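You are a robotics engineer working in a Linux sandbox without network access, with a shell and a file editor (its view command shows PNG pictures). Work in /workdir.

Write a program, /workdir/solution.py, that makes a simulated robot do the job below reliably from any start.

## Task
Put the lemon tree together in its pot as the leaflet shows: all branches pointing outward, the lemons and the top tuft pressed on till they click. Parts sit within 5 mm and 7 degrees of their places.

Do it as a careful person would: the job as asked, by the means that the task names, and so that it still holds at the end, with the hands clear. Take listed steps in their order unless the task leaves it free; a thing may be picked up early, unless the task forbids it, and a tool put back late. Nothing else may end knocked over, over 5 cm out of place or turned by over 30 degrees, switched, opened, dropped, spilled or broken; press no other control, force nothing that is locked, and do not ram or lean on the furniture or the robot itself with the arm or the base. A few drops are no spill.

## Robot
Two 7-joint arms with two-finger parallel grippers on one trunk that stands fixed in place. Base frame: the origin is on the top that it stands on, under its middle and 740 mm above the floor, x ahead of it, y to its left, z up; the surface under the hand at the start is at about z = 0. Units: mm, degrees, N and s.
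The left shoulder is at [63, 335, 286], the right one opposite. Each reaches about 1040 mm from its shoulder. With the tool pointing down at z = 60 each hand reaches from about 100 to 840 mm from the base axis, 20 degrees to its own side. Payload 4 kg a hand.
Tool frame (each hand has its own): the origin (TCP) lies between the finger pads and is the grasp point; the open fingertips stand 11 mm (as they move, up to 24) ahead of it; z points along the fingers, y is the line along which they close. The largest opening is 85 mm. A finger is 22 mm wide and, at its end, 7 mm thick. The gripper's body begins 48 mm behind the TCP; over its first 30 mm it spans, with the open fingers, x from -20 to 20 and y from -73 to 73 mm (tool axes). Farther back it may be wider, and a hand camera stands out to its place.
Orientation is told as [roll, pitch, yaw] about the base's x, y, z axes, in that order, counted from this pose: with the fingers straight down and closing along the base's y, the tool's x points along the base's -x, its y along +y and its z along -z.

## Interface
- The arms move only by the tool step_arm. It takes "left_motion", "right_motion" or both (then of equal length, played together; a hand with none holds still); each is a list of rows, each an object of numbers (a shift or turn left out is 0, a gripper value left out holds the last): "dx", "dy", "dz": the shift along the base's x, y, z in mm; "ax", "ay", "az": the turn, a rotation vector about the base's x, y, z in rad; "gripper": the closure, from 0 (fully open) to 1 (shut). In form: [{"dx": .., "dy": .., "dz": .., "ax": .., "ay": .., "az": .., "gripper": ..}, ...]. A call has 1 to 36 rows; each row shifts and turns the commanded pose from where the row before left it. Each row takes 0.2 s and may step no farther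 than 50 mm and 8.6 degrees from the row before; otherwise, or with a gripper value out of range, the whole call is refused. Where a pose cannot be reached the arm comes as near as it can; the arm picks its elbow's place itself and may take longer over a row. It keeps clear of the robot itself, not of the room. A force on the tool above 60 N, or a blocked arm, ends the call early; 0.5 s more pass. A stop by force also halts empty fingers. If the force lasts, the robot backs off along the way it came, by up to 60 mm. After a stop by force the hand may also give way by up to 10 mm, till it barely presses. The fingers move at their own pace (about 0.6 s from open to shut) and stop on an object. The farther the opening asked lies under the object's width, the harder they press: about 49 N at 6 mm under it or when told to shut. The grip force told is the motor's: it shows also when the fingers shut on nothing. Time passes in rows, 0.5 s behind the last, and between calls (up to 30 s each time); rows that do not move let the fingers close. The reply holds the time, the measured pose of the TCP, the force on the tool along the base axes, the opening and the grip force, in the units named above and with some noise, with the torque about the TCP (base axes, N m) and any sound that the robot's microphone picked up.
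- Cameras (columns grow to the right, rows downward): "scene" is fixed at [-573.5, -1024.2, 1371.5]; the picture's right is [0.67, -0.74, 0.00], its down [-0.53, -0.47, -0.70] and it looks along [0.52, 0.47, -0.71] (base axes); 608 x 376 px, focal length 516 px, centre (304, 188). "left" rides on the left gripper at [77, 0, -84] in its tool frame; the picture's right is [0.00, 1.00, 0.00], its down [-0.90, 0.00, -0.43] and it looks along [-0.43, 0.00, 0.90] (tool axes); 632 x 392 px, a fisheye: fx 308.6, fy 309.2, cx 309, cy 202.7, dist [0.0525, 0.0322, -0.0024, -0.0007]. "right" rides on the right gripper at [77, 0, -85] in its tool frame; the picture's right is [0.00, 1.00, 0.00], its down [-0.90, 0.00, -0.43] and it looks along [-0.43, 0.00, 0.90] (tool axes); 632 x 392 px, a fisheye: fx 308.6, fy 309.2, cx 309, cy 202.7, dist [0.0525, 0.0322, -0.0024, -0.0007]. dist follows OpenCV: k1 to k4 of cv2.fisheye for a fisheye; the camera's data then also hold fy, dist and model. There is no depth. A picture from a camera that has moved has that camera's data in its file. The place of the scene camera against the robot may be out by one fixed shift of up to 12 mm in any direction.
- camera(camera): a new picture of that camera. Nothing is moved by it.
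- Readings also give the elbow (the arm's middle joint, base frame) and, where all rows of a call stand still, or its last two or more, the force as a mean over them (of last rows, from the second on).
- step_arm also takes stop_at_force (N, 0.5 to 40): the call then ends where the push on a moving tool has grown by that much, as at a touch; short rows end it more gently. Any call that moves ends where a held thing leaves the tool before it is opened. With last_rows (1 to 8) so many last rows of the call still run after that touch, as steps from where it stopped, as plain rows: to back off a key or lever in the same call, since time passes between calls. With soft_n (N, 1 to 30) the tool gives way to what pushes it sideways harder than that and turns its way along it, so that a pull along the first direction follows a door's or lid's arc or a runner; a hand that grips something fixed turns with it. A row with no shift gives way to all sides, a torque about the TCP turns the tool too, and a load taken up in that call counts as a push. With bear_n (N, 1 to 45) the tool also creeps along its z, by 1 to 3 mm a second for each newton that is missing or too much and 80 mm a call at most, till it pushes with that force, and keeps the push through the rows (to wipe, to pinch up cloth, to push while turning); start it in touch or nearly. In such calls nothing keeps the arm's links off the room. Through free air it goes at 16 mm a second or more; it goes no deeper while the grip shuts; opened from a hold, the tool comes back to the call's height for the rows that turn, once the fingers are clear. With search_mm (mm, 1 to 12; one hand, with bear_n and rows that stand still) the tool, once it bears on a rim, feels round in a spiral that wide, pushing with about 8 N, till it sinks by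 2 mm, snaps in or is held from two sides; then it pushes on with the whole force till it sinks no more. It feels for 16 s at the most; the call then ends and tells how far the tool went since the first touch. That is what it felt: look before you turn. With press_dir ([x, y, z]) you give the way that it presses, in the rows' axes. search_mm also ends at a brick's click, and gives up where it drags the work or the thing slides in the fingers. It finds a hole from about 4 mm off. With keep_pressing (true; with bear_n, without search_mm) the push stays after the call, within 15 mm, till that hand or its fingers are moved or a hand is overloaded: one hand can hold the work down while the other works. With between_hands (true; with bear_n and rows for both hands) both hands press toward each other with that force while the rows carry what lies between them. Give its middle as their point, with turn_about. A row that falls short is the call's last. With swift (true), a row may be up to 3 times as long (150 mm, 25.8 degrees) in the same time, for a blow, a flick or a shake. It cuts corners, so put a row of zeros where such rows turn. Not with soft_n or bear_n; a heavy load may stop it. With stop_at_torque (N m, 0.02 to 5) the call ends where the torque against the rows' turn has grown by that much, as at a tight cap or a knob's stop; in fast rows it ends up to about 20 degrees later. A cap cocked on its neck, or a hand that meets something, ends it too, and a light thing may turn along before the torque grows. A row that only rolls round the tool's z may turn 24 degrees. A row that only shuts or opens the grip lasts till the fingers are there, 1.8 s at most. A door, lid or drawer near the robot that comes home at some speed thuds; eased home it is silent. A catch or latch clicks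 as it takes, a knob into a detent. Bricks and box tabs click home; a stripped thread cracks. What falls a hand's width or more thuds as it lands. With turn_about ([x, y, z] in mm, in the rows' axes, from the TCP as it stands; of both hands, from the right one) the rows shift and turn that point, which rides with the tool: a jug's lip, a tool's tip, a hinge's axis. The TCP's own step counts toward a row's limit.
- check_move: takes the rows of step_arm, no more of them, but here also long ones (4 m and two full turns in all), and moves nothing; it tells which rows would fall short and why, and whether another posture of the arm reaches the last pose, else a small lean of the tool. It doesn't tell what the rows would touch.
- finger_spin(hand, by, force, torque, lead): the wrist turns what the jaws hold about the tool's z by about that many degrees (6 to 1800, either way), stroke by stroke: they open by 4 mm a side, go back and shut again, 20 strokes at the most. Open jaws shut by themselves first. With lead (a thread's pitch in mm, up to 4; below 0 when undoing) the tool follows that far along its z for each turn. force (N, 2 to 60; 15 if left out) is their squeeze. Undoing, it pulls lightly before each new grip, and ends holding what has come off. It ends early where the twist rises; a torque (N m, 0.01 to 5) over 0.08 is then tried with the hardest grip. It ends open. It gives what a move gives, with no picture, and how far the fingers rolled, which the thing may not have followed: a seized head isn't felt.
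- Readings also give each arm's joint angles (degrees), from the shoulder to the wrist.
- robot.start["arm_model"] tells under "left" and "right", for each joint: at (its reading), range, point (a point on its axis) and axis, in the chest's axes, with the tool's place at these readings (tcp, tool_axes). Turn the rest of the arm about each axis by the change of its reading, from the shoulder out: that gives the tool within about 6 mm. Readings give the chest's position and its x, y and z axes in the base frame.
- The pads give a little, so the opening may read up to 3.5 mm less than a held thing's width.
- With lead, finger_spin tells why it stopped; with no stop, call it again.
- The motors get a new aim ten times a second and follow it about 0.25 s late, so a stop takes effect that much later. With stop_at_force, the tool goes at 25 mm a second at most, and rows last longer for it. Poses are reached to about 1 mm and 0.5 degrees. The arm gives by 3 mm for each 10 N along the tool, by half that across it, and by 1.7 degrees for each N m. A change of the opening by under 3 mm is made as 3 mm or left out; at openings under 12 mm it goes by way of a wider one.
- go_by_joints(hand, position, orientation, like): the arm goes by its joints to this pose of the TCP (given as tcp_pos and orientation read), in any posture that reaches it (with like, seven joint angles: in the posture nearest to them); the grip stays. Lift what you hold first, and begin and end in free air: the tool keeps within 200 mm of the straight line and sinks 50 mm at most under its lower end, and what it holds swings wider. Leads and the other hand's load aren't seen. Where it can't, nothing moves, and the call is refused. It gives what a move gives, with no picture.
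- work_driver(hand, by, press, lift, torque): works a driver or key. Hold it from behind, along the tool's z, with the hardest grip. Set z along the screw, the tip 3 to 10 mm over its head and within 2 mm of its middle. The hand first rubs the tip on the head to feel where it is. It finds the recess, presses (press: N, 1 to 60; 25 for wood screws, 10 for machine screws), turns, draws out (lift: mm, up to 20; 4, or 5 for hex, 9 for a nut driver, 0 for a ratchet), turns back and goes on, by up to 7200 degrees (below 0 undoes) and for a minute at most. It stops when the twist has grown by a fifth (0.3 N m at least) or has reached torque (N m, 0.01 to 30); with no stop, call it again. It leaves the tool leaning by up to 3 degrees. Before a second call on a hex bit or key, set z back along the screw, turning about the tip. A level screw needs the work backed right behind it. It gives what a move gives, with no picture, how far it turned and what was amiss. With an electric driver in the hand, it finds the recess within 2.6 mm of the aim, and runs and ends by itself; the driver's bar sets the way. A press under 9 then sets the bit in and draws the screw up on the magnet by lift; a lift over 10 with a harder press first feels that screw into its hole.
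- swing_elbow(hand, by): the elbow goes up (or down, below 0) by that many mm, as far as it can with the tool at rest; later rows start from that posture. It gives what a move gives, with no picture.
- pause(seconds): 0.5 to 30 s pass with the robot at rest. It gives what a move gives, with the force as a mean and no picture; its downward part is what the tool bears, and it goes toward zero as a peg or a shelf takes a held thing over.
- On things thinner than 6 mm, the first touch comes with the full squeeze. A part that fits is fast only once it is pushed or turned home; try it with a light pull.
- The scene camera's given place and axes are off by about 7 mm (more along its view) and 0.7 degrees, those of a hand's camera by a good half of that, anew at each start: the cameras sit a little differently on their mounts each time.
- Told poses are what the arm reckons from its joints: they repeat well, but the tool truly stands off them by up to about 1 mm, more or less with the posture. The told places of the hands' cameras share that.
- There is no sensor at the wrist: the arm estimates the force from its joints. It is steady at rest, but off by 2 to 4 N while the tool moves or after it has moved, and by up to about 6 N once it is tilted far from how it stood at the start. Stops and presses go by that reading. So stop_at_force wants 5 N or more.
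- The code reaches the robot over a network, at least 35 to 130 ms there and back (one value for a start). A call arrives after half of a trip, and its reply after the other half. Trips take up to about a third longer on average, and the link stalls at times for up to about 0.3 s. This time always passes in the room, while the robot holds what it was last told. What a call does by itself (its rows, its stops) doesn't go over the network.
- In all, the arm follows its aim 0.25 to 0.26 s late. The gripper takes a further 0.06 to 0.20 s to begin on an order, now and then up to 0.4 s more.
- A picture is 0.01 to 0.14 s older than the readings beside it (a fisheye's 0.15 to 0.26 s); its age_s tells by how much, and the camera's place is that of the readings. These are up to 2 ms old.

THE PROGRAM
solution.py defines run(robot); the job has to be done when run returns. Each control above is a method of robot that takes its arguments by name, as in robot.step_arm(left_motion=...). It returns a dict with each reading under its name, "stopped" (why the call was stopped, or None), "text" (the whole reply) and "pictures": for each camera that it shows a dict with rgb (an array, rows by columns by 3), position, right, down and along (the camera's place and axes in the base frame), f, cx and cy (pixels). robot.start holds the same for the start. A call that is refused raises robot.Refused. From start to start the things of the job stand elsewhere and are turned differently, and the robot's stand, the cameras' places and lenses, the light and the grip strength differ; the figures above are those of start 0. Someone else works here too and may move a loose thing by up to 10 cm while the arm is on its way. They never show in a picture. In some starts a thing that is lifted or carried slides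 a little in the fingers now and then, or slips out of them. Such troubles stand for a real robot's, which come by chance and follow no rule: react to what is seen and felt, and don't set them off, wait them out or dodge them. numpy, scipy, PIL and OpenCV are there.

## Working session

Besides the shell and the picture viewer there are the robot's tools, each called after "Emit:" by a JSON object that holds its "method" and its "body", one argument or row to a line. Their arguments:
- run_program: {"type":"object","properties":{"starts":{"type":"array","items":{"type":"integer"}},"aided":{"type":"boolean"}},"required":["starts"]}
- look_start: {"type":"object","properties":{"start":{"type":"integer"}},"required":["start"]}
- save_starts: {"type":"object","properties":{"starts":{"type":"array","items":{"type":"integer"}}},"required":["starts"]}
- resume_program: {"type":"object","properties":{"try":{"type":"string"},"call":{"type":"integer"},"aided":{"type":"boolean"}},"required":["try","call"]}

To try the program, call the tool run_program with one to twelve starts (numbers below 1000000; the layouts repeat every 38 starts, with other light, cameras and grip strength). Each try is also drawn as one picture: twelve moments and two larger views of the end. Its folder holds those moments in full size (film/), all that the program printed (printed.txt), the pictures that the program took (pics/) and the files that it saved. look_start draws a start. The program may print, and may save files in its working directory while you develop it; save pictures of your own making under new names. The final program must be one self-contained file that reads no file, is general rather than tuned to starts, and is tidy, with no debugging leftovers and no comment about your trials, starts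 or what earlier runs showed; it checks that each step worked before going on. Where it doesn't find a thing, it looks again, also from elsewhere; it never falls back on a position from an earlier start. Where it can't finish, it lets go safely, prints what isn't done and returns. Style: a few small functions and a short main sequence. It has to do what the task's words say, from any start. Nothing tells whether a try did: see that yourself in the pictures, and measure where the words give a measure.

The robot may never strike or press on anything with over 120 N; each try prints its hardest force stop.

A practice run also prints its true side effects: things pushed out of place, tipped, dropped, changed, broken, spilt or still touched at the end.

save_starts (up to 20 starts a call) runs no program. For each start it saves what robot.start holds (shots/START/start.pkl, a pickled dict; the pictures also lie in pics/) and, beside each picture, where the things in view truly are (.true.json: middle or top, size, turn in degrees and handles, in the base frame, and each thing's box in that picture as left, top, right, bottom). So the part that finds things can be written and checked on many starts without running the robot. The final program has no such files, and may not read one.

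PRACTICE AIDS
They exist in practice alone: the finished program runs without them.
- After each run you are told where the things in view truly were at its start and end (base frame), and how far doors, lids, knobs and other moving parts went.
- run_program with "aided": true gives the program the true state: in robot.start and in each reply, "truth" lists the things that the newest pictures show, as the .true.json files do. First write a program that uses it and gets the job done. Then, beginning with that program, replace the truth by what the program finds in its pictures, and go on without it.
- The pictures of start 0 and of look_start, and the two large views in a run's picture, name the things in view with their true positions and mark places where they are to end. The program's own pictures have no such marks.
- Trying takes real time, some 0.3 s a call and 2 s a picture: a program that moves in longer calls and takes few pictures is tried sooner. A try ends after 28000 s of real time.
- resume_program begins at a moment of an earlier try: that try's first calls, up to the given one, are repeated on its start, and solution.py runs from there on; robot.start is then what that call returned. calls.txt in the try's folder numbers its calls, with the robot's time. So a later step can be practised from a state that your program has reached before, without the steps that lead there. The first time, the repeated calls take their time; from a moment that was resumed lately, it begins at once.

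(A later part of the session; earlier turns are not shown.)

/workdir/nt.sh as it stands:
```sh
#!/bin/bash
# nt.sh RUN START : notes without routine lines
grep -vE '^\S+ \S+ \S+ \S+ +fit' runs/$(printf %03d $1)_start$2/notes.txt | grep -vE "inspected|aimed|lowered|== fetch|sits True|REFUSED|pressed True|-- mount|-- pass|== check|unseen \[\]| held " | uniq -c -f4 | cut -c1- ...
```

Emit:
{"method": "run_program", "body": {
  "starts": [38,40,49,77,79,81,45,54,90,94],
  "aided": true
}}

```text
start 38: the program ran to its end; ended at 2773 s after 1445 calls; force stops 0; side effects: none; picture: runs/015_start38/film.png
truly, at the start (base frame, mm): painted pot middle [400.0, -152.0, 40.0], turned 21.0 degrees; thick trunk middle [391.0, -509.0, 18.0], turned 107.0 degrees; thin trunk middle [583.0, -241.0, 21.0], turned 125.0 degrees; long branch middle [211.0, -141.0, 20.0], turned 180.0 degrees; blossom sprig middle [129.0, -472.0, 20.0], turned -71.0 degrees; long branch middle [282.0, 294.0, 20.0], turned 177.0 degrees; blossom sprig middle [178.0, -361.0, 25.0], turned 4.0 degrees; long branch middle [420.0, 213.0, 37.0], turned 93.0 degrees; blossom sprig middle [314.0, -543.0, 20.0], turned 94.0 degrees; long branch middle [506.0, 217.0, 37.0], turned 93.0 degrees; blossom sprig middle [632.0, -468.0, 20.0], turned 178.0 degrees; imitation lemon middle [256.0, 52.0, 61.0], turned -87.0 degrees; imitation lemon middle [342.0, 57.0, 61.0], turned -87.0 degrees; imitation lemon middle [428.0, 61.0, 61.0], turned -87.0 degrees; imitation lemon middle [514.0, 65.0, 61.0], turned -87.0 degrees; leaf tuft middle [490.0, -345.0, 72.0], turned -90.0 degrees
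truly, at the end (base frame, mm): painted pot middle [399.0, -152.0, 40.0], turned 22.0 degrees; thick trunk middle [399.0, -152.0, 96.0], turned 22.0 degrees; thin trunk middle [399.0, -152.0, 198.0], turned 22.0 degrees; long branch middle [329.0, -181.0, 159.0], turned -158.0 degrees; blossom sprig middle [344.0, -129.0, 235.0], turned 157.0 degrees; long branch middle [371.0, -82.0, 159.0], turned 112.0 degrees; blossom sprig middle [454.0, -175.0, 235.0], turned -23.0 degrees; long branch middle [469.0, -124.0, 159.0], turned 22.0 degrees; blossom sprig middle [422.0, -97.0, 235.0], turned 67.0 degrees; long branch middle [428.0, -222.0, 159.0], turned -68.0 degrees; blossom sprig middle [376.0, -207.0, 235.0], turned -113.0 degrees; imitation lemon middle [366.0, -70.0, 205.0], turned 139.0 degrees; imitation lemon middle [432.0, -234.0, 205.0], turned 77.0 degrees; imitation lemon middle [317.0, -185.0, 205.0], turned 52.0 degrees; imitation lemon middle [481.0, -119.0, 205.0], turned 88.0 degrees; leaf tuft middle [401.0, -157.0, 292.0], turned 114.0 degrees
[1445 t=2773 r=3387 c=471] The tree is put together.

start 40: the program ran to its end; ended at 2591 s after 1310 calls; force stops 0; side effects: none; picture: runs/015_start40/film.png
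truly, at the start (base frame, mm): painted pot middle [522.0, 92.0, 40.0], turned -64.0 degrees; thick trunk middle [173.0, -12.0, 17.0], turned 151.0 degrees; thin trunk middle [352.0, 70.0, 21.0], turned 91.0 degrees; long branch middle [217.0, 675.0, 20.0], turned 127.0 degrees; blossom sprig middle [320.0, -328.0, 20.0], turned 161.0 degrees; long branch middle [305.0, 186.0, 20.0], turned -147.0 degrees; blossom sprig middle [114.0, -209.0, 20.0], turned 113.0 degrees; long branch middle [403.0, 562.0, 37.0], turned 98.0 degrees; blossom sprig middle [328.0, 24.0, 27.0], turned -176.0 degrees; long branch middle [488.0, 574.0, 37.0], turned 98.0 degrees; blossom sprig middle [576.0, -151.0, 20.0], turned -95.0 degrees; imitation lemon middle [255.0, 386.0, 61.0], turned -82.0 degrees; imitation lemon middle [340.0, 399.0, 61.0], turned -82.0 degrees; imitation lemon middle [425.0, 411.0, 61.0], turned -82.0 degrees; imitation lemon middle [510.0, 423.0, 61.0], turned -82.0 degrees; leaf tuft middle [464.0, -47.0, 72.0], turned -88.0 degrees
truly, at the end (base frame, mm): painted pot middle [522.0, 92.0, 40.0], turned -64.0 degrees; thick trunk middle [522.0, 92.0, 96.0], turned 116.0 degrees; thin trunk middle [522.0, 92.0, 198.0], turned -63.0 degrees; long branch middle [590.0, 125.0, 159.0], turned 26.0 degrees; blossom sprig middle [320.0, -328.0, 20.0], turned 161.0 degrees; long branch middle [454.0, 59.0, 159.0], turned -154.0 degrees; blossom sprig middle [114.0, -209.0, 20.0], turned 113.0 degrees; long branch middle [555.0, 24.0, 159.0], turned -64.0 degrees; blossom sprig middle [505.0, -294.0, 27.0], turned 175.0 degrees; long branch middle [489.0, 160.0, 159.0], turned 116.0 degrees; blossom sprig middle [205.0, 140.0, 20.0], turned -180.0 degrees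; imitation lemon middle [442.0, 54.0, 205.0], turned 80.0 degrees; imitation lemon middle [602.0, 130.0, 205.0], turned 86.0 degrees; imitation lemon middle [484.0, 172.0, 205.0], turned -180.0 degrees; imitation lemon middle [561.0, 13.0, 205.0], turned -75.0 degrees; leaf tuft middle [613.0, 200.0, 17.0], turned 50.0 degrees
[1310 t=2591 r=3041 c=530] Not done: 1 tuft not on, 4 sprig not on.

start 49: the program ran to its end; ended at 2045 s after 1147 calls; force stops 0; side effects: none; picture: runs/015_start49/film.png
truly, at the start (base frame, mm): painted pot middle [571.0, -285.0, 40.0], turned -167.0 degrees; thick trunk middle [336.0, -444.0, 48.0], turned -39.0 degrees; thin trunk middle [179.0, -379.0, 21.0], turned 176.0 degrees; long branch middle [192.0, 175.0, 20.0], turned 58.0 degrees; blossom sprig middle [63.0, -537.0, 20.0], turned 14.0 degrees; long branch middle [251.0, -216.0, 20.0], turned 153.0 degrees; blossom sprig middle [415.0, -190.0, 20.0], turned 70.0 degrees; long branch middle [422.0, 112.0, 37.0], turned 86.0 degrees; blossom sprig middle [413.0, -541.0, 37.0], turned 75.0 degrees; long branch middle [508.0, 106.0, 37.0], turned 86.0 degrees; blossom sprig middle [649.0, -613.0, 20.0], turned 152.0 degrees; imitation lemon middle [239.0, -27.0, 61.0], turned -94.0 degrees; imitation lemon middle [325.0, -34.0, 61.0], turned -94.0 degrees; imitation lemon middle [410.0, -40.0, 61.0], turned -94.0 degrees; imitation lemon middle [496.0, -46.0, 61.0], turned -94.0 degrees; leaf tuft middle [529.0, -420.0, 72.0], turned -91.0 degrees
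truly, at the end (base frame, mm): painted pot middle [571.0, -285.0, 40.0], turned -167.0 degrees; thick trunk middle [571.0, -285.0, 96.0], turned 103.0 degrees; thin trunk middle [571.0, -285.0, 198.0], turned 13.0 degrees; long branch middle [644.0, -268.0, 159.0], turned 13.0 degrees; blossom sprig middle [520.0, -254.0, 235.0], turned 148.0 degrees; long branch middle [553.0, -212.0, 159.0], turned 103.0 degrees; blossom sprig middle [602.0, -234.0, 235.0], turned 58.0 degrees; long branch middle [497.0, -303.0, 159.0], turned -167.0 degrees; blossom sprig middle [539.0, -336.0, 235.0], turned -122.0 degrees; long branch middle [588.0, -359.0, 159.0], turned -77.0 degrees; blossom sprig middle [621.0, -316.0, 235.0], turned -32.0 degrees; imitation lemon middle [591.0, -371.0, 205.0], turned -81.0 degrees; imitation lemon middle [656.0, -265.0, 205.0], turned -132.0 degrees; imitation lemon middle [485.0, -306.0, 205.0], turned -26.0 degrees; imitation lemon middle [550.0, -199.0, 205.0], turned -147.0 degrees; leaf tuft middle [576.0, -284.0, 292.0], turned -170.0 degrees
[1147 t=2045 r=2452 c=272] The tree is put together.

start 77: the program ran to its end; ended at 2257 s after 1294 calls; force stops 0; side effects: none; picture: runs/015_start77/film.png
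truly, at the start (base frame, mm): painted pot middle [309.0, -52.0, 40.0], turned 22.0 degrees; thick trunk middle [252.0, -566.0, 17.0], turned -115.0 degrees; thin trunk middle [193.0, -96.0, 21.0], turned -108.0 degrees; long branch middle [127.0, 186.0, 20.0], turned -124.0 degrees; blossom sprig middle [259.0, -404.0, 20.0], turned -86.0 degrees; long branch middle [337.0, 243.0, 37.0], turned 90.0 degrees; blossom sprig middle [177.0, -268.0, 20.0], turned -26.0 degrees; long branch middle [423.0, 243.0, 37.0], turned 90.0 degrees; blossom sprig middle [520.0, -429.0, 45.0], turned -95.0 degrees; long branch middle [509.0, 243.0, 37.0], turned 90.0 degrees; blossom sprig middle [437.0, -608.0, 20.0], turned -9.0 degrees; imitation lemon middle [251.0, 90.0, 61.0], turned -90.0 degrees; imitation lemon middle [337.0, 90.0, 61.0], turned -90.0 degrees; imitation lemon middle [423.0, 90.0, 61.0], turned -90.0 degrees; imitation lemon middle [509.0, 90.0, 61.0], turned -90.0 degrees; leaf tuft middle [599.0, -291.0, 72.0], turned -95.0 degrees
truly, at the end (base frame, mm): painted pot middle [309.0, -52.0, 40.0], turned 22.0 degrees; thick trunk middle [309.0, -52.0, 96.0], turned 112.0 degrees; thin trunk middle [309.0, -51.0, 198.0], turned -68.0 degrees; long branch middle [337.0, -122.0, 159.0], turned -68.0 degrees; blossom sprig middle [364.0, -75.0, 235.0], turned -23.0 degrees; long branch middle [239.0, -80.0, 159.0], turned -158.0 degrees; blossom sprig middle [286.0, -106.0, 235.0], turned -113.0 degrees; long branch middle [280.0, 19.0, 159.0], turned 112.0 degrees; blossom sprig middle [332.0, 4.0, 235.0], turned 67.0 degrees; long branch middle [379.0, -23.0, 159.0], turned 22.0 degrees; blossom sprig middle [254.0, -28.0, 235.0], turned 157.0 degrees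; imitation lemon middle [275.0, 30.0, 205.0], turned 105.0 degrees; imitation lemon middle [227.0, -85.0, 205.0], turned -154.0 degrees; imitation lemon middle [342.0, -133.0, 205.0], turned 135.0 degrees; imitation lemon middle [391.0, -18.0, 205.0], turned -162.0 degrees; leaf tuft middle [311.0, -56.0, 292.0], turned 112.0 degrees
[1294 t=2256 r=2623 c=325] The tree is put together.

start 79: the program ran to its end; ended at 3847 s after 2064 calls; force stops 0; side effects: none; picture: runs/015_start79/film.png
truly, at the start (base frame, mm): painted pot middle [417.0, 8.0, 40.0], turned 49.0 degrees; thick trunk middle [686.0, -343.0, 17.0], turned -126.0 degrees; thin trunk middle [238.0, -155.0, 21.0], turned -42.0 degrees; long branch middle [224.0, 332.0, 20.0], turned 75.0 degrees; blossom sprig middle [234.0, -218.0, 27.0], turned -138.0 degrees; long branch middle [225.0, 15.0, 20.0], turned -148.0 degrees; blossom sprig middle [178.0, -284.0, 20.0], turned -104.0 degrees; long branch middle [418.0, 354.0, 37.0], turned 96.0 degrees; blossom sprig middle [432.0, -408.0, 36.0], turned 89.0 degrees; long branch middle [504.0, 362.0, 37.0], turned 96.0 degrees; blossom sprig middle [559.0, -144.0, 20.0], turned 87.0 degrees; imitation lemon middle [262.0, 185.0, 61.0], turned -84.0 degrees; imitation lemon middle [347.0, 193.0, 61.0], turned -84.0 degrees; imitation lemon middle [433.0, 202.0, 61.0], turned -84.0 degrees; imitation lemon middle [518.0, 210.0, 61.0], turned -84.0 degrees; leaf tuft middle [544.0, -253.0, 72.0], turned -80.0 degrees
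truly, at the end (base frame, mm): painted pot middle [422.0, -3.0, 40.0], turned 57.0 degrees; thick trunk middle [422.0, -4.0, 96.0], turned 57.0 degrees; thin trunk middle [422.0, -3.0, 198.0], turned 57.0 degrees; long branch middle [463.0, 60.0, 159.0], turned 57.0 degrees; blossom sprig middle [435.0, -62.0, 235.0], turned -78.0 degrees; long branch middle [486.0, -44.0, 159.0], turned -33.0 degrees; blossom sprig middle [480.0, 10.0, 235.0], turned 12.0 degrees; long branch middle [381.0, -67.0, 159.0], turned -123.0 degrees; blossom sprig middle [409.0, 55.0, 235.0], turned 102.0 degrees; long branch middle [358.0, 37.0, 159.0], turned 147.0 degrees; blossom sprig middle [364.0, -16.0, 235.0], turned -168.0 degrees; imitation lemon middle [496.0, -51.0, 205.0], turned -17.0 degrees; imitation lemon middle [469.0, 71.0, 205.0], turned 155.0 degrees; imitation lemon middle [348.0, 44.0, 205.0], turned -10.0 degrees; imitation lemon middle [374.0, -78.0, 205.0], turned -57.0 degrees; leaf tuft middle [422.0, -9.0, 292.0], turned 89.0 degrees
[2064 t=3847 r=4537 c=631] The tree is put together.

start 81: the program ran to its end; ended at 2633 s after 1358 calls; force stops 0; side effects: none; picture: runs/015_start81/film.png
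truly, at the start (base frame, mm): painted pot middle [357.0, -106.0, 40.0], turned -176.0 degrees; thick trunk middle [640.0, -290.0, 17.0], turned 159.0 degrees; thin trunk middle [518.0, -104.0, 21.0], turned 31.0 degrees; long branch middle [157.0, -86.0, 20.0], turned -52.0 degrees; blossom sprig middle [163.0, -440.0, 20.0], turned -3.0 degrees; long branch middle [314.0, 338.0, 20.0], turned 127.0 degrees; blossom sprig middle [188.0, -274.0, 20.0], turned -118.0 degrees; long branch middle [66.0, 196.0, 20.0], turned -55.0 degrees; blossom sprig middle [418.0, -536.0, 20.0], turned 159.0 degrees; long branch middle [515.0, 216.0, 37.0], turned 87.0 degrees; blossom sprig middle [654.0, -464.0, 20.0], turned 19.0 degrees; imitation lemon middle [250.0, 78.0, 61.0], turned -93.0 degrees; imitation lemon middle [336.0, 73.0, 61.0], turned -93.0 degrees; imitation lemon middle [421.0, 69.0, 61.0], turned -93.0 degrees; imitation lemon middle [507.0, 64.0, 61.0], turned -93.0 degrees; leaf tuft middle [562.0, -281.0, 72.0], turned -90.0 degrees
truly, at the end (base frame, mm): painted pot middle [357.0, -106.0, 40.0], turned -176.0 degrees; thick trunk middle [357.0, -106.0, 96.0], turned 4.0 degrees; thin trunk middle [357.0, -106.0, 198.0], turned 4.0 degrees; long branch middle [282.0, -111.0, 159.0], turned -176.0 degrees; blossom sprig middle [402.0, -145.0, 235.0], turned -41.0 degrees; long branch middle [432.0, -101.0, 159.0], turned 4.0 degrees; blossom sprig middle [312.0, -67.0, 235.0], turned 139.0 degrees; long branch middle [352.0, -30.0, 159.0], turned 94.0 degrees; blossom sprig middle [318.0, -151.0, 235.0], turned -131.0 degrees; long branch middle [362.0, -181.0, 159.0], turned -86.0 degrees; blossom sprig middle [396.0, -61.0, 235.0], turned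 49.0 degrees; imitation lemon middle [269.0, -112.0, 205.0], turned 46.0 degrees; imitation lemon middle [363.0, -194.0, 205.0], turned -22.0 degrees; imitation lemon middle [445.0, -100.0, 205.0], turned 173.0 degrees; imitation lemon middle [351.0, -18.0, 205.0], turned -125.0 degrees; leaf tuft middle [362.0, -103.0, 292.0], turned -155.0 degrees
[1358 t=2633 r=3429 c=535] The tree is put together.

start 45: the program ran to its end; ended at 2550 s after 1349 calls; force stops 0; side effects: none; picture: runs/015_start45/film.png
truly, at the start (base frame, mm): painted pot middle [353.0, 224.0, 40.0], turned 106.0 degrees; thick trunk middle [519.0, -7.0, 17.0], turned -142.0 degrees; thin trunk middle [560.0, 157.0, 21.0], turned 159.0 degrees; long branch middle [176.0, 225.0, 20.0], turned -17.0 degrees; blossom sprig middle [349.0, 48.0, 20.0], turned 25.0 degrees; long branch middle [295.0, 571.0, 37.0], turned 101.0 degrees; blossom sprig middle [419.0, -229.0, 45.0], turned -92.0 degrees; long branch middle [379.0, 587.0, 37.0], turned 101.0 degrees; blossom sprig middle [287.0, -190.0, 20.0], turned -69.0 degrees; long branch middle [464.0, 603.0, 37.0], turned 101.0 degrees; blossom sprig middle [518.0, -203.0, 37.0], turned 81.0 degrees; imitation lemon middle [238.0, 406.0, 61.0], turned -79.0 degrees; imitation lemon middle [323.0, 421.0, 61.0], turned -79.0 degrees; imitation lemon middle [407.0, 437.0, 61.0], turned -79.0 degrees; imitation lemon middle [492.0, 453.0, 61.0], turned -79.0 degrees; leaf tuft middle [577.0, -90.0, 72.0], turned -92.0 degrees
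truly, at the end (base frame, mm): painted pot middle [353.0, 224.0, 40.0], turned 106.0 degrees; thick trunk middle [353.0, 225.0, 96.0], turned -164.0 degrees; thin trunk middle [353.0, 225.0, 198.0], turned -74.0 degrees; long branch middle [426.0, 245.0, 159.0], turned 16.0 degrees; blossom sprig middle [405.0, 195.0, 235.0], turned -29.0 degrees; long branch middle [373.0, 152.0, 159.0], turned -74.0 degrees; blossom sprig middle [301.0, 254.0, 235.0], turned 151.0 degrees; long branch middle [333.0, 297.0, 159.0], turned 106.0 degrees; blossom sprig middle [382.0, 277.0, 235.0], turned 61.0 degrees; long branch middle [280.0, 204.0, 159.0], turned -164.0 degrees; blossom sprig middle [324.0, 173.0, 235.0], turned -119.0 degrees; imitation lemon middle [377.0, 140.0, 205.0], turned 170.0 degrees; imitation lemon middle [329.0, 310.0, 205.0], turned -40.0 degrees; imitation lemon middle [268.0, 201.0, 205.0], turned -117.0 degrees; imitation lemon middle [438.0, 248.0, 205.0], turned 60.0 degrees; leaf tuft middle [357.0, 221.0, 292.0], turned 136.0 degrees
[1349 t=2550 r=3210 c=502] The tree is put together.

start 54: the program ran to its end; ended at 3108 s after 1842 calls; force stops 0; side effects: none; picture: runs/015_start54/film.png
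truly, at the start (base frame, mm): painted pot middle [329.0, -35.0, 40.0], turned -99.0 degrees; thick trunk middle [207.0, 40.0, 17.0], turned 70.0 degrees; thin trunk middle [460.0, -96.0, 21.0], turned 5.0 degrees; long branch middle [12.0, 161.0, 20.0], turned -25.0 degrees; blossom sprig middle [316.0, -374.0, 37.0], turned 84.0 degrees; long branch middle [290.0, 293.0, 37.0], turned 92.0 degrees; blossom sprig middle [388.0, -477.0, 20.0], turned 175.0 degrees; long branch middle [376.0, 296.0, 37.0], turned 92.0 degrees; blossom sprig middle [457.0, -182.0, 20.0], turned -174.0 degrees; long branch middle [462.0, 299.0, 37.0], turned 92.0 degrees; blossom sprig middle [151.0, -474.0, 20.0], turned -172.0 degrees; imitation lemon middle [209.0, 138.0, 61.0], turned -88.0 degrees; imitation lemon middle [295.0, 141.0, 61.0], turned -88.0 degrees; imitation lemon middle [381.0, 144.0, 61.0], turned -88.0 degrees; imitation lemon middle [467.0, 147.0, 61.0], turned -88.0 degrees; leaf tuft middle [440.0, -295.0, 72.0], turned -90.0 degrees
truly, at the end (base frame, mm): painted pot middle [329.0, -35.0, 40.0], turned -99.0 degrees; thick trunk middle [329.0, -35.0, 96.0], turned -99.0 degrees; thin trunk middle [460.0, -96.0, 21.0], turned 5.0 degrees; long branch middle [317.0, -110.0, 159.0], turned -99.0 degrees; blossom sprig middle [316.0, -374.0, 37.0], turned 84.0 degrees; long branch middle [341.0, 40.0, 159.0], turned 81.0 degrees; blossom sprig middle [388.0, -477.0, 20.0], turned 175.0 degrees; long branch middle [404.0, -47.0, 159.0], turned -9.0 degrees; blossom sprig middle [457.0, -182.0, 20.0], turned -174.0 degrees; long branch middle [254.0, -23.0, 159.0], turned 171.0 degrees; blossom sprig middle [151.0, -474.0, 20.0], turned -172.0 degrees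; imitation lemon middle [242.0, -20.0, 205.0], turned -128.0 degrees; imitation lemon middle [343.0, 52.0, 205.0], turned -50.0 degrees; imitation lemon middle [315.0, -122.0, 205.0], turned -167.0 degrees; imitation lemon middle [417.0, -49.0, 206.0], turned 105.0 degrees; leaf tuft middle [440.0, -295.0, 72.0], turned -90.0 degrees
[1842 t=3108 r=3254 c=437] Not done: 1 lemon not on, 1 thin trunk not on, 1 tuft not on, 4 sprig not on.

start 90: the program ran to its end; ended at 1937 s after 1066 calls; force stops 0; side effects: none; picture: runs/015_start90/film.png
truly, at the start (base frame, mm): painted pot middle [462.0, -53.0, 40.0], turned -158.0 degrees; thick trunk middle [204.0, -207.0, 17.0], turned 71.0 degrees; thin trunk middle [175.0, -382.0, 21.0], turned 154.0 degrees; long branch middle [253.0, -57.0, 20.0], turned -104.0 degrees; blossom sprig middle [406.0, -503.0, 20.0], turned -31.0 degrees; long branch middle [265.0, 266.0, 37.0], turned 103.0 degrees; blossom sprig middle [381.0, -314.0, 36.0], turned -57.0 degrees; long branch middle [348.0, 285.0, 37.0], turned 103.0 degrees; blossom sprig middle [707.0, -294.0, 20.0], turned 132.0 degrees; long branch middle [432.0, 305.0, 37.0], turned 103.0 degrees; blossom sprig middle [594.0, -176.0, 20.0], turned 88.0 degrees; imitation lemon middle [216.0, 98.0, 61.0], turned -77.0 degrees; imitation lemon middle [300.0, 117.0, 61.0], turned -77.0 degrees; imitation lemon middle [383.0, 137.0, 61.0], turned -77.0 degrees; imitation lemon middle [467.0, 156.0, 61.0], turned -77.0 degrees; leaf tuft middle [490.0, -345.0, 72.0], turned -90.0 degrees
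truly, at the end (base frame, mm): painted pot middle [462.0, -53.0, 40.0], turned -158.0 degrees; thick trunk middle [462.0, -53.0, 96.0], turned -158.0 degrees; thin trunk middle [462.0, -53.0, 198.0], turned 112.0 degrees; long branch middle [434.0, 17.0, 159.0], turned 112.0 degrees; blossom sprig middle [407.0, -30.0, 235.0], turned 157.0 degrees; long branch middle [491.0, -123.0, 159.0], turned -68.0 degrees; blossom sprig middle [439.0, -108.0, 235.0], turned -113.0 degrees; long branch middle [532.0, -25.0, 159.0], turned 22.0 degrees; blossom sprig middle [517.0, -76.0, 235.0], turned -23.0 degrees; long branch middle [392.0, -82.0, 159.0], turned -158.0 degrees; blossom sprig middle [485.0, 2.0, 235.0], turned 67.0 degrees; imitation lemon middle [544.0, -20.0, 205.0], turned 63.0 degrees; imitation lemon middle [496.0, -135.0, 205.0], turned -137.0 degrees; imitation lemon middle [429.0, 28.0, 205.0], turned 28.0 degrees; imitation lemon middle [381.0, -87.0, 205.0], turned 113.0 degrees; leaf tuft middle [457.0, -55.0, 292.0], turned 22.0 degrees
[1066 t=1937 r=2405 c=287] The tree is put together.

start 94: the program ran to its end; ended at 2127 s after 1195 calls; force stops 0; side effects: none; picture: runs/015_start94/film.png
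truly, at the start (base frame, mm): painted pot middle [339.0, 254.0, 40.0], turned -67.0 degrees; thick trunk middle [359.0, -250.0, 17.0], turned -156.0 degrees; thin trunk middle [228.0, 30.0, 20.0], turned 89.0 degrees; long branch middle [181.0, 596.0, 37.0], turned 87.0 degrees; blossom sprig middle [152.0, -133.0, 20.0], turned 106.0 degrees; long branch middle [267.0, 591.0, 37.0], turned 87.0 degrees; blossom sprig middle [112.0, 185.0, 20.0], turned 17.0 degrees; long branch middle [353.0, 586.0, 37.0], turned 87.0 degrees; blossom sprig middle [469.0, -141.0, 20.0], turned -11.0 degrees; long branch middle [439.0, 581.0, 37.0], turned 87.0 degrees; blossom sprig middle [598.0, 201.0, 20.0], turned -179.0 degrees; imitation lemon middle [172.0, 444.0, 61.0], turned -93.0 degrees; imitation lemon middle [258.0, 439.0, 61.0], turned -93.0 degrees; imitation lemon middle [344.0, 434.0, 61.0], turned -93.0 degrees; imitation lemon middle [430.0, 429.0, 61.0], turned -93.0 degrees; leaf tuft middle [578.0, 69.0, 72.0], turned -97.0 degrees
truly, at the end (base frame, mm): painted pot middle [339.0, 254.0, 40.0], turned -67.0 degrees; thick trunk middle [339.0, 255.0, 96.0], turned -67.0 degrees; thin trunk middle [339.0, 255.0, 198.0], turned -157.0 degrees; long branch middle [309.0, 324.0, 159.0], turned 113.0 degrees; blossom sprig middle [284.0, 277.0, 235.0], turned 158.0 degrees; long branch middle [408.0, 284.0, 159.0], turned 23.0 degrees; blossom sprig middle [361.0, 310.0, 235.0], turned 68.0 degrees; long branch middle [369.0, 185.0, 159.0], turned -67.0 degrees; blossom sprig middle [394.0, 233.0, 235.0], turned -22.0 degrees; long branch middle [269.0, 225.0, 159.0], turned -157.0 degrees; blossom sprig middle [317.0, 200.0, 235.0], turned -112.0 degrees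; imitation lemon middle [304.0, 336.0, 205.0], turned -55.0 degrees; imitation lemon middle [258.0, 220.0, 205.0], turned 151.0 degrees; imitation lemon middle [420.0, 289.0, 205.0], turned 68.0 degrees; imitation lemon middle [374.0, 173.0, 205.0], turned -85.0 degrees; leaf tuft middle [334.0, 256.0, 292.0], turned -7.0 degrees
[1195 t=2127 r=2727 c=376] The tree is put together.
```

```bash
cd /workdir; ./nt.sh 15 40 140 | head -40; echo; ./nt.sh 15 54 140 | head -24
```

```text
      1 [103 t=177 r=288 c=42] !! DROP thick trunk [434. 130. 266.]
      1 [106 t=181 r=291 c=42] Trying again, as the thick trunk slipped out.
      1 [106 t=181 r=291 c=42] -- search near thick trunk [434. 115. 234.]
      1 [183 t=323 r=500 c=73] shut in [('sprig', array([322.,  33.,  20.]))]
      1 [208 t=383 r=565 c=80] -- put down right
      1 [289 t=538 r=756 c=102] !! DROP branch [536.  53. 238.]
      1 [294 t=543 r=760 c=102] Trying again, as the branch slipped out.
      1 [294 t=543 r=760 c=102] -- search near branch [552.  23. 226.]
      1 [312 t=578 r=803 c=107] -- search table
      1 [935 t=1658 r=1973 c=259] !! DROP tuft [430. -56. 252.]
      1 [938 t=1662 r=1975 c=259] Trying again, as the tuft slipped out.
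      1 [938 t=1662 r=1975 c=259] -- search near tuft [437. -46. 263.]
      1 [975 t=1743 r=2051 c=275] -- put down right
      1 [984 t=1770 r=2097 c=285] -- push tuft [547. -35.  25.]
      1 [990 t=1803 r=2132 c=292] -- search near tuft [547. -35.  25.]
      1 [1010 t=1844 r=2185 c=305] -- push tuft [585.   4.  12.]
      1 [1015 t=1878 r=2220 c=311] -- search near tuft [585.   4.  12.]
      1 [1034 t=1918 r=2268 c=323] -- push tuft [595.  29.  12.]
      1 [1042 t=1955 r=2301 c=329] -- search near tuft [595.  29.  12.]
      1 [1061 t=1993 r=2358 c=343] -- push tuft [606.  51.  13.]
      1 [1067 t=2027 r=2398 c=349] -- search near tuft [606.  51.  13.]
      1 [1087 t=2068 r=2451 c=363] -- push tuft [629.  81.  13.]
      1 [1094 t=2108 r=2488 c=369] -- search near tuft [629.  81.  13.]
      1 [1113 t=2147 r=2533 c=382] -- push tuft [637. 121.  12.]
      1 [1113 t=2147 r=2539 c=387] Trying again, as no way to get at a tuft.
      1 [1113 t=2147 r=2550 c=395] -- push tuft [637. 121.  12.]
      1 [1122 t=2197 r=2587 c=401] -- search near tuft [637. 121.  12.]
      1 [1139 t=2228 r=2628 c=415] -- push tuft [627. 164.  12.]
      1 [1139 t=2228 r=2633 c=419] Trying again, as no way to get at a tuft.
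      1 [1139 t=2228 r=2633 c=419] -- search table
      1 [1187 t=2313 r=2719 c=432] -- push tuft [627. 164.  12.]
      1 [1187 t=2313 r=2723 c=436] Trying again, as no way to get at a tuft.
      1 [1187 t=2313 r=2735 c=445] -- push tuft [627. 164.  12.]
      1 [1187 t=2313 r=2740 c=449] Trying again, as no way to get at a tuft.
      1 [1187 t=2313 r=2749 c=457] -- push tuft [627. 164.  12.]
      1 [1187 t=2313 r=2754 c=462] Trying again, as no way to get at a tuft.
      1 [1187 t=2313 r=2754 c=462] -- search table
      1 [1236 t=2415 r=2856 c=475] -- push tuft [627. 164.  12.]
      1 [1236 t=2415 r=2861 c=479] Trying again, as no way to get at a tuft.
      1 [1236 t=2415 r=2871 c=488] -- push tuft [627. 164.  12.]

      1 [384 t=662 r=874 c=105] !! DROP lemon [416. -48. 265.]
      1 [389 t=668 r=879 c=105] Trying again, as the lemon slipped out.
      1 [389 t=668 r=879 c=105] -- search near lemon [415. -50. 259.]
      1 [409 t=707 r=934 c=121]  tree at [331. -36.  -0.]
      1 [610 t=1053 r=1326 c=165] Trying again, as the lemon is not where it was.
      1 [610 t=1053 r=1326 c=165] -- search near lemon [420. -49. 202.]
      1 [624 t=1079 r=1365 c=182]  tree at [330. -37.  -0.]
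      1 [624 t=1079 r=1379 c=193] -- push lemon [250. -23. 153.]
      1 [624 t=1079 r=1391 c=199] Trying again, as no way to get at a lemon.
      1 [624 t=1079 r=1407 c=210] -- push lemon [250. -23. 153.]
      1 [624 t=1079 r=1417 c=216] Trying again, as no way to get at a lemon.
      1 [624 t=1079 r=1417 c=216] -- search table
      1 [671 t=1176 r=1529 c=252]  tree at [329. -34.  -0.]
      1 [671 t=1176 r=1534 c=255]  unseen ['lemon']
      1 [671 t=1176 r=1534 c=255] -- search table
      1 [718 t=1276 r=1607 c=263]  unseen ['lemon']
      1 [718 t=1276 r=1607 c=263] -- search table
      1 [764 t=1355 r=1667 c=269]  unseen ['lemon']
      1 [764 t=1355 r=1667 c=269] -- search table
      1 [810 t=1433 r=1731 c=276]  unseen ['lemon']
      1 [810 t=1433 r=1731 c=276] -- search table
      1 [857 t=1505 r=1801 c=284]  unseen ['lemon']
      1 [857 t=1505 r=1801 c=284] -- search table
      1 [907 t=1594 r=1876 c=291]  unseen ['lemon']
```

```bash
cd /workdir && ./nt.sh 15 79 140 | head -70; for s in 38 45 81; do echo == $s; ./nt.sh 15 $s 130 | head -24; done
```

```text
      1 [319 t=555 r=710 c=91] !! DROP branch [453.  46. 239.]
      1 [324 t=560 r=715 c=91] Trying again, as the branch slipped out.
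      1 [324 t=560 r=715 c=91] -- search near branch [464.  62. 227.]
      1 [650 t=1145 r=1385 c=175] !! DROP lemon [438.  -9. 408.]
      1 [653 t=1149 r=1388 c=175] Trying again, as the lemon slipped out.
      1 [653 t=1149 r=1388 c=175] -- search near lemon [441.  -7. 403.]
      2 [693 t=1249 r=1467 c=187] Trying again, as the lemon has shifted.
      1 [711 t=1294 r=1500 c=193] -- search table
      2 [817 t=1479 r=1671 c=209] Trying again, as the lemon did not go in.
      1 [848 t=1528 r=1732 c=213] -- search near pot [416.   8.  47.]
      1 [868 t=1575 r=1809 c=230]  tree at [418.   5.  -0.]
      3 [899 t=1643 r=1895 c=235] Trying again, as the lemon did not go in.
      1 [975 t=1774 r=2068 c=244] -- search near pot [418.   5.  48.]
      1 [995 t=1816 r=2148 c=263]  tree at [418.   3.   0.]
      1 [1038 t=1912 r=2269 c=271] Trying again, as the lemon did not go in.
      1 [1038 t=1912 r=2269 c=271] -- put down right
      1 [1048 t=1940 r=2300 c=274] -- search table
      2 [1167 t=2163 r=2548 c=294] Trying again, as the lemon did not go in.
      1 [1201 t=2230 r=2647 c=298] -- search near pot [418.   3.  48.]
      1 [1219 t=2272 r=2707 c=315]  tree at [417.  -6.   0.]
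      1 [1229 t=2302 r=2747 c=317] Trying again, as the lemon has slid in the fingers.
      1 [1287 t=2409 r=2903 c=327] Trying again, as the lemon did not go in.
      1 [1287 t=2409 r=2903 c=327] -- search near pot [417.  -6.  48.]
      1 [1308 t=2459 r=2970 c=345]  tree at [418.  -7.  -0.]
      1 [1308 t=2459 r=2970 c=345] -- search table
      1 [1400 t=2617 r=3163 c=360] Trying again, as the lemon did not go in.
      1 [1400 t=2617 r=3163 c=360] -- put down left
      1 [1407 t=2634 r=3177 c=361] -- search table
      1 [1459 t=2716 r=3275 c=394]  tree at [420.  -4.  -0.]
      1 [1936 t=3604 r=4279 c=573] !! DROP sprig [477.  13. 303.]
      1 [1941 t=3609 r=4283 c=573] Trying again, as the sprig slipped out.
      1 [1941 t=3609 r=4283 c=573] -- search near sprig [499.  18. 299.]
      1 [1962 t=3655 r=4341 c=598]  tree at [423.  -3.   0.]
      1 [2064 t=3847 r=4537 c=631] The tree is put together.
== 38
      1 [77 t=110 r=222 c=34] !! POT (60, 50, 30) [ 400. -152.   -0.]
      1 [106 t=196 r=307 c=41] Trying again, as the pot is not where it was.
      1 [106 t=196 r=307 c=41] -- search near pot [ 458. -104.   49.]
      1 [121 t=231 r=360 c=47]  tree at [ 401. -152.   -0.]
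      1 [412 t=774 r=1055 c=136] !! DROP lemon [460.  23. 427.]
      1 [415 t=779 r=1058 c=136] Trying again, as the lemon slipped out.
      1 [415 t=779 r=1058 c=136] -- search near lemon [463.  24. 421.]
      1 [696 t=1330 r=1620 c=209]   SEARCH ['the right tool went since the first touch: [-1.1, 3.7, -5.8]']
      1 [707 t=1352 r=1652 c=210] Trying again, as the lemon did not go in.
      1 [717 t=1366 r=1668 c=212] Trying again, as the pot is not where it was.
      1 [717 t=1366 r=1668 c=212] -- search near pot [ 400. -152.   47.]
      1 [739 t=1433 r=1781 c=243]  tree at [ 400. -151.    0.]
      1 [761 t=1489 r=1848 c=246]   HEARD thud
      1 [773 t=1507 r=1881 c=248] Trying again, as the lemon slipped out.
      1 [773 t=1507 r=1881 c=248] -- search near lemon [ 437. -228.  192.]
      1 [791 t=1542 r=1936 c=266]  tree at [ 399. -150.    0.]
      2 [791 t=1542 r=1940 c=267] -- search table
      1 [1170 t=2219 r=2730 c=344] !! DROP sprig [ 421. -103.  298.]
      1 [1175 t=2224 r=2735 c=344] Trying again, as the sprig slipped out.
      1 [1175 t=2224 r=2735 c=344] -- search near sprig [431. -78. 296.]
      1 [1197 t=2267 r=2799 c=366]  tree at [ 400. -151.    0.]
      1 [1318 t=2499 r=3065 c=405] -- push sprig [466.  -5.  19.]
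      1 [1324 t=2535 r=3096 c=413] -- search near sprig [466.  -5.  19.]
      1 [1345 t=2572 r=3154 c=434]  tree at [ 400. -151.    0.]
== 45
      1 [274 t=505 r=714 c=100] !! DROP branch [505. 392. 333.]
      1 [277 t=508 r=718 c=100] Trying again, as the branch slipped out.
      1 [277 t=508 r=718 c=100] -- search near branch [490. 391. 307.]
      1 [365 t=669 r=902 c=118] Trying again, as the branch is not where it was.
      1 [365 t=669 r=902 c=118] -- search near branch [564. 225.  23.]
      1 [701 t=1207 r=1501 c=192] !! DROP thin trunk [356. 206. 277.]
      1 [720 t=1245 r=1557 c=198] Trying again, as the thin trunk does not show between the fingers.
      1 [720 t=1245 r=1563 c=201] -- put down left
      1 [721 t=1251 r=1573 c=202] Trying again, as the thin trunk slipped out.
      1 [721 t=1251 r=1573 c=202] -- search near thin trunk [384. 172. 285.]
      1 [750 t=1317 r=1632 c=212] Trying again, as the thin trunk is not where it was.
      1 [750 t=1317 r=1632 c=212] -- search near thin trunk [328. 195. 205.]
      1 [767 t=1353 r=1661 c=218] -- search table
      1 [1056 t=1893 r=2332 c=319] Trying again, as the sprig is not where it was.
      1 [1056 t=1893 r=2332 c=319] -- search near sprig [ 289. -195.   32.]
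      1 [1110 t=2024 r=2530 c=361] !! DROP sprig [394. 315. 339.]
      1 [1113 t=2028 r=2533 c=361] Trying again, as the sprig slipped out.
      1 [1113 t=2028 r=2533 c=361] -- search near sprig [404. 336. 335.]
      1 [1133 t=2072 r=2593 c=382]  tree at [352. 224.  -0.]
      1 [1233 t=2291 r=2886 c=436] -- put down left
      1 [1349 t=2550 r=3210 c=502] The tree is put together.
== 81
      1 [75 t=104 r=226 c=35] !! POT (6, -5, 20) [ 357. -106.   -0.]
      1 [120 t=241 r=398 c=57]   SEARCH ['the right tool went since the first touch: [-3.7, -2.6, -1.3]']
      1 [130 t=266 r=450 c=70] Trying again, as the thick trunk did not go in.
      1 [162 t=350 r=581 c=79]   SEARCH ['the right tool went since the first touch: [0.8, -1.1, -0.3]']
      1 [174 t=369 r=615 c=81] Trying again, as the thick trunk did not go in.
      1 [174 t=369 r=615 c=81] -- search near pot [ 357. -107.   48.]
      1 [191 t=406 r=670 c=88]  tree at [ 356. -106.    0.]
      1 [802 t=1565 r=2068 c=344] !! DROP tuft [353. -96. 336.]
      1 [807 t=1571 r=2072 c=344] Trying again, as the tuft slipped out.
      1 [807 t=1571 r=2072 c=344] -- search near tuft [ 357. -105.  351.]
      1 [830 t=1619 r=2121 c=351] -- search table
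      1 [935 t=1790 r=2313 c=364]  pressed False peak 30 off [-1.  -0.5  0.9] tilt 0.3 F [-0.4 -1.8 -1.3] w 14.7 truth d=[ 5.7  7.
      1 [1067 t=2078 r=2727 c=421] Trying again, as the sprig did not go in.
      1 [1358 t=2633 r=3429 c=535] The tree is put together.
```

```bash
cd /workdir && awk -F'[][ ]' '$2>=653 && $2<=905' runs/015_start79/notes.txt | cut -c1-190 | sed 's/ t=[0-9]* r=[0-9]* c=[0-9]*//' ; awk -F'[][ ]' '$2>=640 && $2<=800' runs/015_start38/notes.txt | cut -c1-190 | sed 's/ t=[0-9]* r=[0-9]* c=[0-9]*//'
```

```text
[653] Trying again, as the lemon slipped out.
[653] -- search near lemon [441.  -7. 403.]
[675]  unseen []
[675] == fetch lemon
[686]   fit91 measure lemon 0.8mm 4.6d ag=0.76/0.91
[686]  inspected lemon [602.  -5.  23.] truth d=[ 1.5  5.  -0.7] tilt 86/94
[693]   fit92 measure lemon 0.7mm 7.9d ag=0.71/0.90/0.89
[693] Trying again, as the lemon has shifted.
[693] == fetch lemon
[704]   fit93 measure lemon 0.7mm 1.2d ag=0.58/0.94
[704]  inspected lemon [602.  -4.  23.] truth d=[ 1.8  4.3 -1.1] tilt 86/93
[711]   fit94 measure lemon 1.2mm 6.6d ag=0.71/0.91/0.88
[711] Trying again, as the lemon has shifted.
[711] -- search table
[759]  unseen []
[759] == fetch lemon
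[769]   fit95 measure lemon 2.3mm 4.5d ag=0.76/0.94
[769]  inspected lemon [602.  -5.  22.] truth d=[ 2.   5.1 -0.3] tilt 86/92
[778]   fit96 measure lemon 1.5mm 1.6d ag=0.85/0.78/0.95
[783]  held right cost 5.6 w 44.6->43.7 tool tilt 19 skew 30 grip 42.0
[786]   fit97 in hand 1.3mm 0.0d ag=0.90 0.90
[786] -- mount right cost 2.3 tool tilt 76
[794]   fit98 follow_tree lemon 0.8mm 0.6d ag=0.99/0.98
[794]   fit99 in hand 2.7mm 0.0d ag=0.82 0.82/0.84
[794]   fit100 relate lemon 0.8mm 0.0d ag=0.85/0.84 branch 1.8mm 0.6d ag=0.91/0.87
[803]   fit101 relate lemon 0.5mm 0.0d ag=0.75/0.90/0.83 branch 0.3mm 0.3d ag=0.84/0.90/0.75
[803]  aimed off [ 0.1  0.  23. ] tilt 0.1 F [-1.9 -1.1 -4.2] w 43.7 truth d=[-0.7  0.4 -7.4] tilt 178/2
[807]   stopped step_arm stopped in row 3 (right hand): it sank and bears again, or is held from two sides; the commanded pose is now the measured one
[807]   SEARCH ['the right tool went since the first touch: [-10.1, 1.0, -13.8]', 'stopped in row 3 (right hand): it sank and bears again, or is held from two sides; the 
[811]   fit102 relate lemon 2.2mm 0.0d ag=0.89/0.86 branch 2.2mm 0.9d ag=0.44/0.00
[815]   fit103 relate lemon 0.4mm 0.0d ag=0.87/0.90/0.89 branch 4.8mm 7.5d ag=0.73/0.75/0.81
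[817] Trying again, as the lemon did not go in.
[817] -- mount right cost 2.4 tool tilt 76
[824]   fit104 follow_tree lemon 7.3mm 3.3d ag=1.00/0.65
[824]   fit105 in hand 0.8mm 0.1d ag=0.78 0.83/0.69
[824]   fit106 relate lemon 0.4mm 0.1d ag=0.81/0.82 branch 3.7mm 7.2d ag=0.92/0.86
[835]   fit107 relate lemon 1.3mm 0.0d ag=0.83/0.71/0.79 branch 0.8mm 0.7d ag=0.85/0.66/0.65
[835]  aimed off [ 0.9  0.7 23.6] tilt 0.3 F [-1.5 -0.2 -3.6] w 43.7 truth d=[-0.3  0.1 -7.9] tilt 177/3
[839]   stopped step_arm stopped in row 3 (right hand): it sank and bears again, or is held from two sides; the commanded pose is now the measured one
[839]   SEARCH ['the right tool went since the first touch: [-2.2, 13.2, -19.5]', 'stopped in row 3 (right hand): it sank and bears again, or is held from two sides; the 
[843]   fit108 relate lemon 0.9mm 0.0d ag=0.88/0.67 branch 2.7mm 1.7d ag=0.60/0.18
[846]   fit109 relate lemon 0.9mm 0.0d ag=0.90/0.68/0.79 branch 1.5mm 0.9d ag=0.59/0.14/0.22
[848] Trying again, as the lemon did not go in.
[848] -- search near pot [416.   8.  47.]
[868]   fit110 find_tree pot 4.9mm 6.0d ag=0.25/0.00/0.82 thick trunk 4.9mm 6.0d ag=0.13/0.42/0.89
[868]   fit111 find_tree pot 4.7mm 1.5d ag=0.20/0.82/0.82 thick trunk 4.7mm 1.5d ag=0.21/0.51/0.99
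[868]   fit112 find_tree pot 1.2mm 0.0d ag=0.00/0.08/0.24 thick trunk 1.2mm 0.0d ag=0.16/0.04/0.01
[868]   fit113 find_tree pot 2.6mm 3.9d ag=0.00/0.08/0.03 thick trunk 2.6mm 3.9d ag=0.03/0.27/0.60
[868]   fit114 find_tree pot 0.8mm 7.0d ag=0.00/0.34/0.82 thick trunk 0.8mm 7.0d ag=0.56/0.81/0.95
[868]   fit115 find_tree pot 0.3mm 3.9d ag=0.00/0.64/0.85 thick trunk 0.3mm 3.9d ag=0.84/0.76/0.96
[868]   fit116 find_tree pot 2.8mm 5.1d ag=0.00/0.64/0.85 thick trunk 2.8mm 5.1d ag=0.84/0.76/0.96
[868]   fit117 find_tree pot 2.5mm 4.6d ag=0.00/0.77/0.65 thick trunk 2.5mm 4.6d ag=0.47/0.42/0.57
[868]   fit118 find_tree pot 4.1mm 2.2d ag=0.46/0.69/0.82 thick trunk 4.1mm 2.2d ag=0.34/0.57/0.98
[868]   fit119 find_tree pot 5.3mm 1.7d ag=0.25/0.70/0.84 thick trunk 5.3mm 1.7d ag=0.16/0.54/0.97
[868]   fit120 follow_tree lemon 0.2mm 0.3d ag=0.29/0.73/0.26
[868]  tree at [418.   5.  -0.]
[868]  unseen []
[868] -- mount right cost 5.2 tool tilt 75
[874]   fit121 follow_tree lemon 2.9mm 1.7d ag=0.97/0.58
[874]   fit122 in hand 1.0mm 0.0d ag=0.84 0.85/0.81
[874]   fit123 relate lemon 0.8mm 0.0d ag=0.88/0.82 branch 1.7mm 1.6d ag=0.89/0.79
[883]   fit124 relate lemon 0.7mm 0.0d ag=0.87/0.89/0.83 branch 0.5mm 0.3d ag=0.79/0.82/0.76
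[883]  aimed off [ 0.9 -0.2 23.7] tilt 0.4 F [-0.9 -0.4 -3.4] w 43.7 truth d=[-0.5  0.5 -6.9] tilt 178/3
[887]   stopped step_arm stopped in row 3 (right hand): it sank and bears again, or is held from two sides; the commanded pose is now the measured one
[887]   SEARCH ['the right tool went since the first touch: [-5.6, -4.0, -10.6]', 'stopped in row 3 (right hand): it sank and bears again, or is held from two sides; the 
[891]   fit125 relate lemon 0.5mm 0.1d ag=0.82/0.86 branch 5.4mm 2.6d ag=0.19/0.05
[897]   fit126 relate lemon 0.7mm 0.1d ag=0.85/0.84/0.93 branch 4.6mm 9.4d ag=0.79/0.80/0.72
[899] Trying again, as the lemon did not go in.
[899] -- mount right cost 2.6 tool tilt 78
[645]   fit96 follow_tree lemon 2.1mm 0.5d ag=0.72/0.61
[645]   fit97 relate lemon 1.1mm 0.1d ag=0.90/0.82 branch 1.0mm 1.4d ag=0.77/0.77
[645]  sits True [ 0.5  0.2 -1.1] 1.1d truth d=[-0.9  1.3 -0.7] tilt 2/3
[645] == fetch lemon
[662]   fit98 measure lemon 3.6mm 7.0d ag=1.00/0.84
[662]  inspected lemon [472. -38.  25.] truth d=[ 4.9 -1.8 -4.3] tilt 115/69
[669]   fit99 measure lemon 1.7mm 3.3d ag=1.00/0.83/0.86
[672]  held right cost 3.5 w 44.6->44.1 tool tilt 28 skew 30 grip 44.7
[675]   fit100 in hand 0.5mm 0.0d ag=0.75 0.75
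[675] -- mount right cost 1.0 tool tilt 61
[683]   fit101 follow_tree lemon 0.5mm 0.3d ag=1.00/0.82
[683]   fit102 in hand 11.8mm 0.1d ag=0.75 0.74/0.77
[683]   fit103 relate lemon 1.0mm 0.1d ag=0.73/0.78 branch 1.7mm 0.8d ag=0.80/0.88
[692]   fit104 relate lemon 0.2mm 0.1d ag=0.64/0.74/0.85 branch 0.2mm 0.2d ag=0.87/0.94/0.72
[692]  aimed off [ 0.6  0.9 23.6] tilt 0.4 F [0.4 0.1 0.8] w 41.6 truth d=[-0.6  1.1 -6.9] tilt 169/1
[696]   SEARCH ['the right tool went since the first touch: [-1.1, 3.7, -5.8]']
[700]   fit105 relate lemon 0.8mm 0.0d ag=0.84/0.71 branch 3.8mm 2.5d ag=0.43/0.10
[705]   fit106 relate lemon 0.3mm 0.1d ag=0.86/0.78/0.55 branch 4.3mm 7.2d ag=0.68/0.91/0.37
[707] Trying again, as the lemon did not go in.
[707] -- mount right cost 1.4 tool tilt 66
[715]   fit107 follow_tree lemon 1.8mm 1.3d ag=0.93/1.00
[715]   fit108 in hand 3.3mm 0.1d ag=0.74 0.67/0.83
[715]   fit109 relate lemon 0.8mm 0.1d ag=0.68/0.86 branch 2.7mm 3.4d ag=0.20/0.55
[717] Trying again, as the pot is not where it was.
[717] -- search near pot [ 400. -152.   47.]
[739]   fit110 find_tree pot 6.0mm 4.9d ag=0.00/0.97/0.00 thick trunk 6.0mm 4.9d ag=0.12/0.96/0.59
[739]   fit111 find_tree pot 7.4mm 13.2d ag=0.00/0.97/0.00 thick trunk 7.4mm 13.2d ag=0.84/0.94/0.85
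[739]   fit112 find_tree pot 1.2mm 4.2d ag=0.00/0.97/0.00 thick trunk 1.2mm 4.2d ag=0.77/0.95/0.84
[739]   fit113 find_tree pot 1.2mm 4.8d ag=0.00/0.97/0.00 thick trunk 1.2mm 4.8d ag=0.77/0.96/0.84
[739]   fit114 find_tree pot 4.7mm 6.8d ag=0.00/0.40/0.00 thick trunk 4.7mm 6.8d ag=0.17/0.23/0.11
[739]   fit115 find_tree pot 0.9mm 1.2d ag=0.00/0.05/0.00 thick trunk 0.9mm 1.2d ag=0.07/0.05/0.13
[739]   fit116 find_tree pot 0.5mm 2.4d ag=0.00/0.91/0.00 thick trunk 0.5mm 2.4d ag=0.17/0.94/0.47
[739]   fit117 find_tree pot 3.6mm 1.2d ag=0.00/0.89/0.00 thick trunk 3.6mm 1.2d ag=0.13/0.98/0.38
[739]   fit118 find_tree pot 6.3mm 0.3d ag=0.00/0.91/0.00 thick trunk 6.3mm 0.3d ag=0.11/0.97/0.37
[739]   fit119 find_tree pot 7.7mm 5.1d ag=0.00/0.88/0.00 thick trunk 7.7mm 5.1d ag=0.09/0.98/0.39
[739]   fit120 follow_tree lemon 0.6mm 0.8d ag=0.51/0.52/0.93
[739]  tree at [ 400. -151.    0.]
[739]  unseen []
[739] -- mount right cost 3.9 tool tilt 59
[747]   fit121 follow_tree lemon 1.5mm 0.7d ag=0.51/1.00
[747]   fit122 in hand 1.6mm 0.1d ag=0.73 0.65/0.83
[747]   fit123 relate lemon 1.7mm 0.1d ag=0.64/0.83 branch 2.8mm 2.3d ag=0.77/0.72
[757]   fit124 relate lemon 0.4mm 0.0d ag=0.84/0.58/0.90 branch 0.3mm 0.1d ag=0.73/0.85/0.80
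[757]  aimed off [ 0.2  0.5 24.8] tilt 0.1 F [-0.1  0.7  2.8] w 40.9 truth d=[ 0.3  0.8 -7.1] tilt 176/2
[761]   stopped step_arm stopped in row 3 (right hand): the held thing left the tool; the commanded pose is now the measured one
[761]   SEARCH ['the right tool went since the first touch: [1.3, 5.3, -34.3]', 'heard: thud', 'stopped in row 3 (right hand): the held thing left the tool; the commanded
[761]   HEARD thud
[765]   fit125 relate lemon 0.4mm 0.0d ag=0.00/0.03 branch 2.1mm 2.1d ag=0.81/0.74
[772]   fit126 relate lemon 0.3mm 0.0d ag=0.00/0.03/0.00 branch 0.3mm 0.2d ag=0.81/0.73/0.65
[773]   stopped step_arm stopped in row 5 (right hand): the held thing left the tool; the commanded pose is now the measured one
[773] Trying again, as the lemon slipped out.
[773] -- search near lemon [ 437. -228.  192.]
[791]   fit127 find_tree pot 2.7mm 2.1d ag=0.85/0.75/0.00 thick trunk 2.7mm 2.1d ag=0.34/0.62/0.00
[791]   fit128 find_tree pot 6.0mm 5.6d ag=0.44/0.34/0.00 thick trunk 6.0mm 5.6d ag=0.80/0.68/0.00
[791]   fit129 find_tree pot 2.5mm 4.2d ag=0.55/0.50/0.00 thick trunk 2.5mm 4.2d ag=0.85/0.85/0.14
[791]   fit130 find_tree pot 0.7mm 4.8d ag=0.55/0.50/0.00 thick trunk 0.7mm 4.8d ag=0.84/0.85/0.14
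[791]   fit131 find_tree pot 1.1mm 4.4d ag=0.67/0.60/0.00 thick trunk 1.1mm 4.4d ag=0.82/0.74/0.03
[791]   fit132 find_tree pot 5.4mm 4.2d ag=0.82/0.79/0.00 thick trunk 5.4mm 4.2d ag=0.66/0.67/0.00
[791]   fit133 find_tree pot 6.5mm 3.6d ag=0.80/0.77/0.00 thick trunk 6.5mm 3.6d ag=0.64/0.60/0.00
[791]   fit134 find_tree pot 4.1mm 1.6d ag=0.00/0.08/0.00 thick trunk 4.1mm 1.6d ag=0.06/0.12/0.01
[791]   fit135 find_tree pot 3.9mm 2.6d ag=0.00/0.00/0.00 thick trunk 3.9mm 2.6d ag=0.00/0.15/0.03
[791]   fit136 find_tree pot 1.3mm 1.5d ag=0.80/0.87/0.00 thick trunk 1.3mm 1.5d ag=0.32/0.63/0.02
[791]   fit137 follow_tree lemon 1.9mm 1.3d ag=0.00/0.51/0.60
[791]  tree at [ 399. -150.    0.]
[791] -- search table
```

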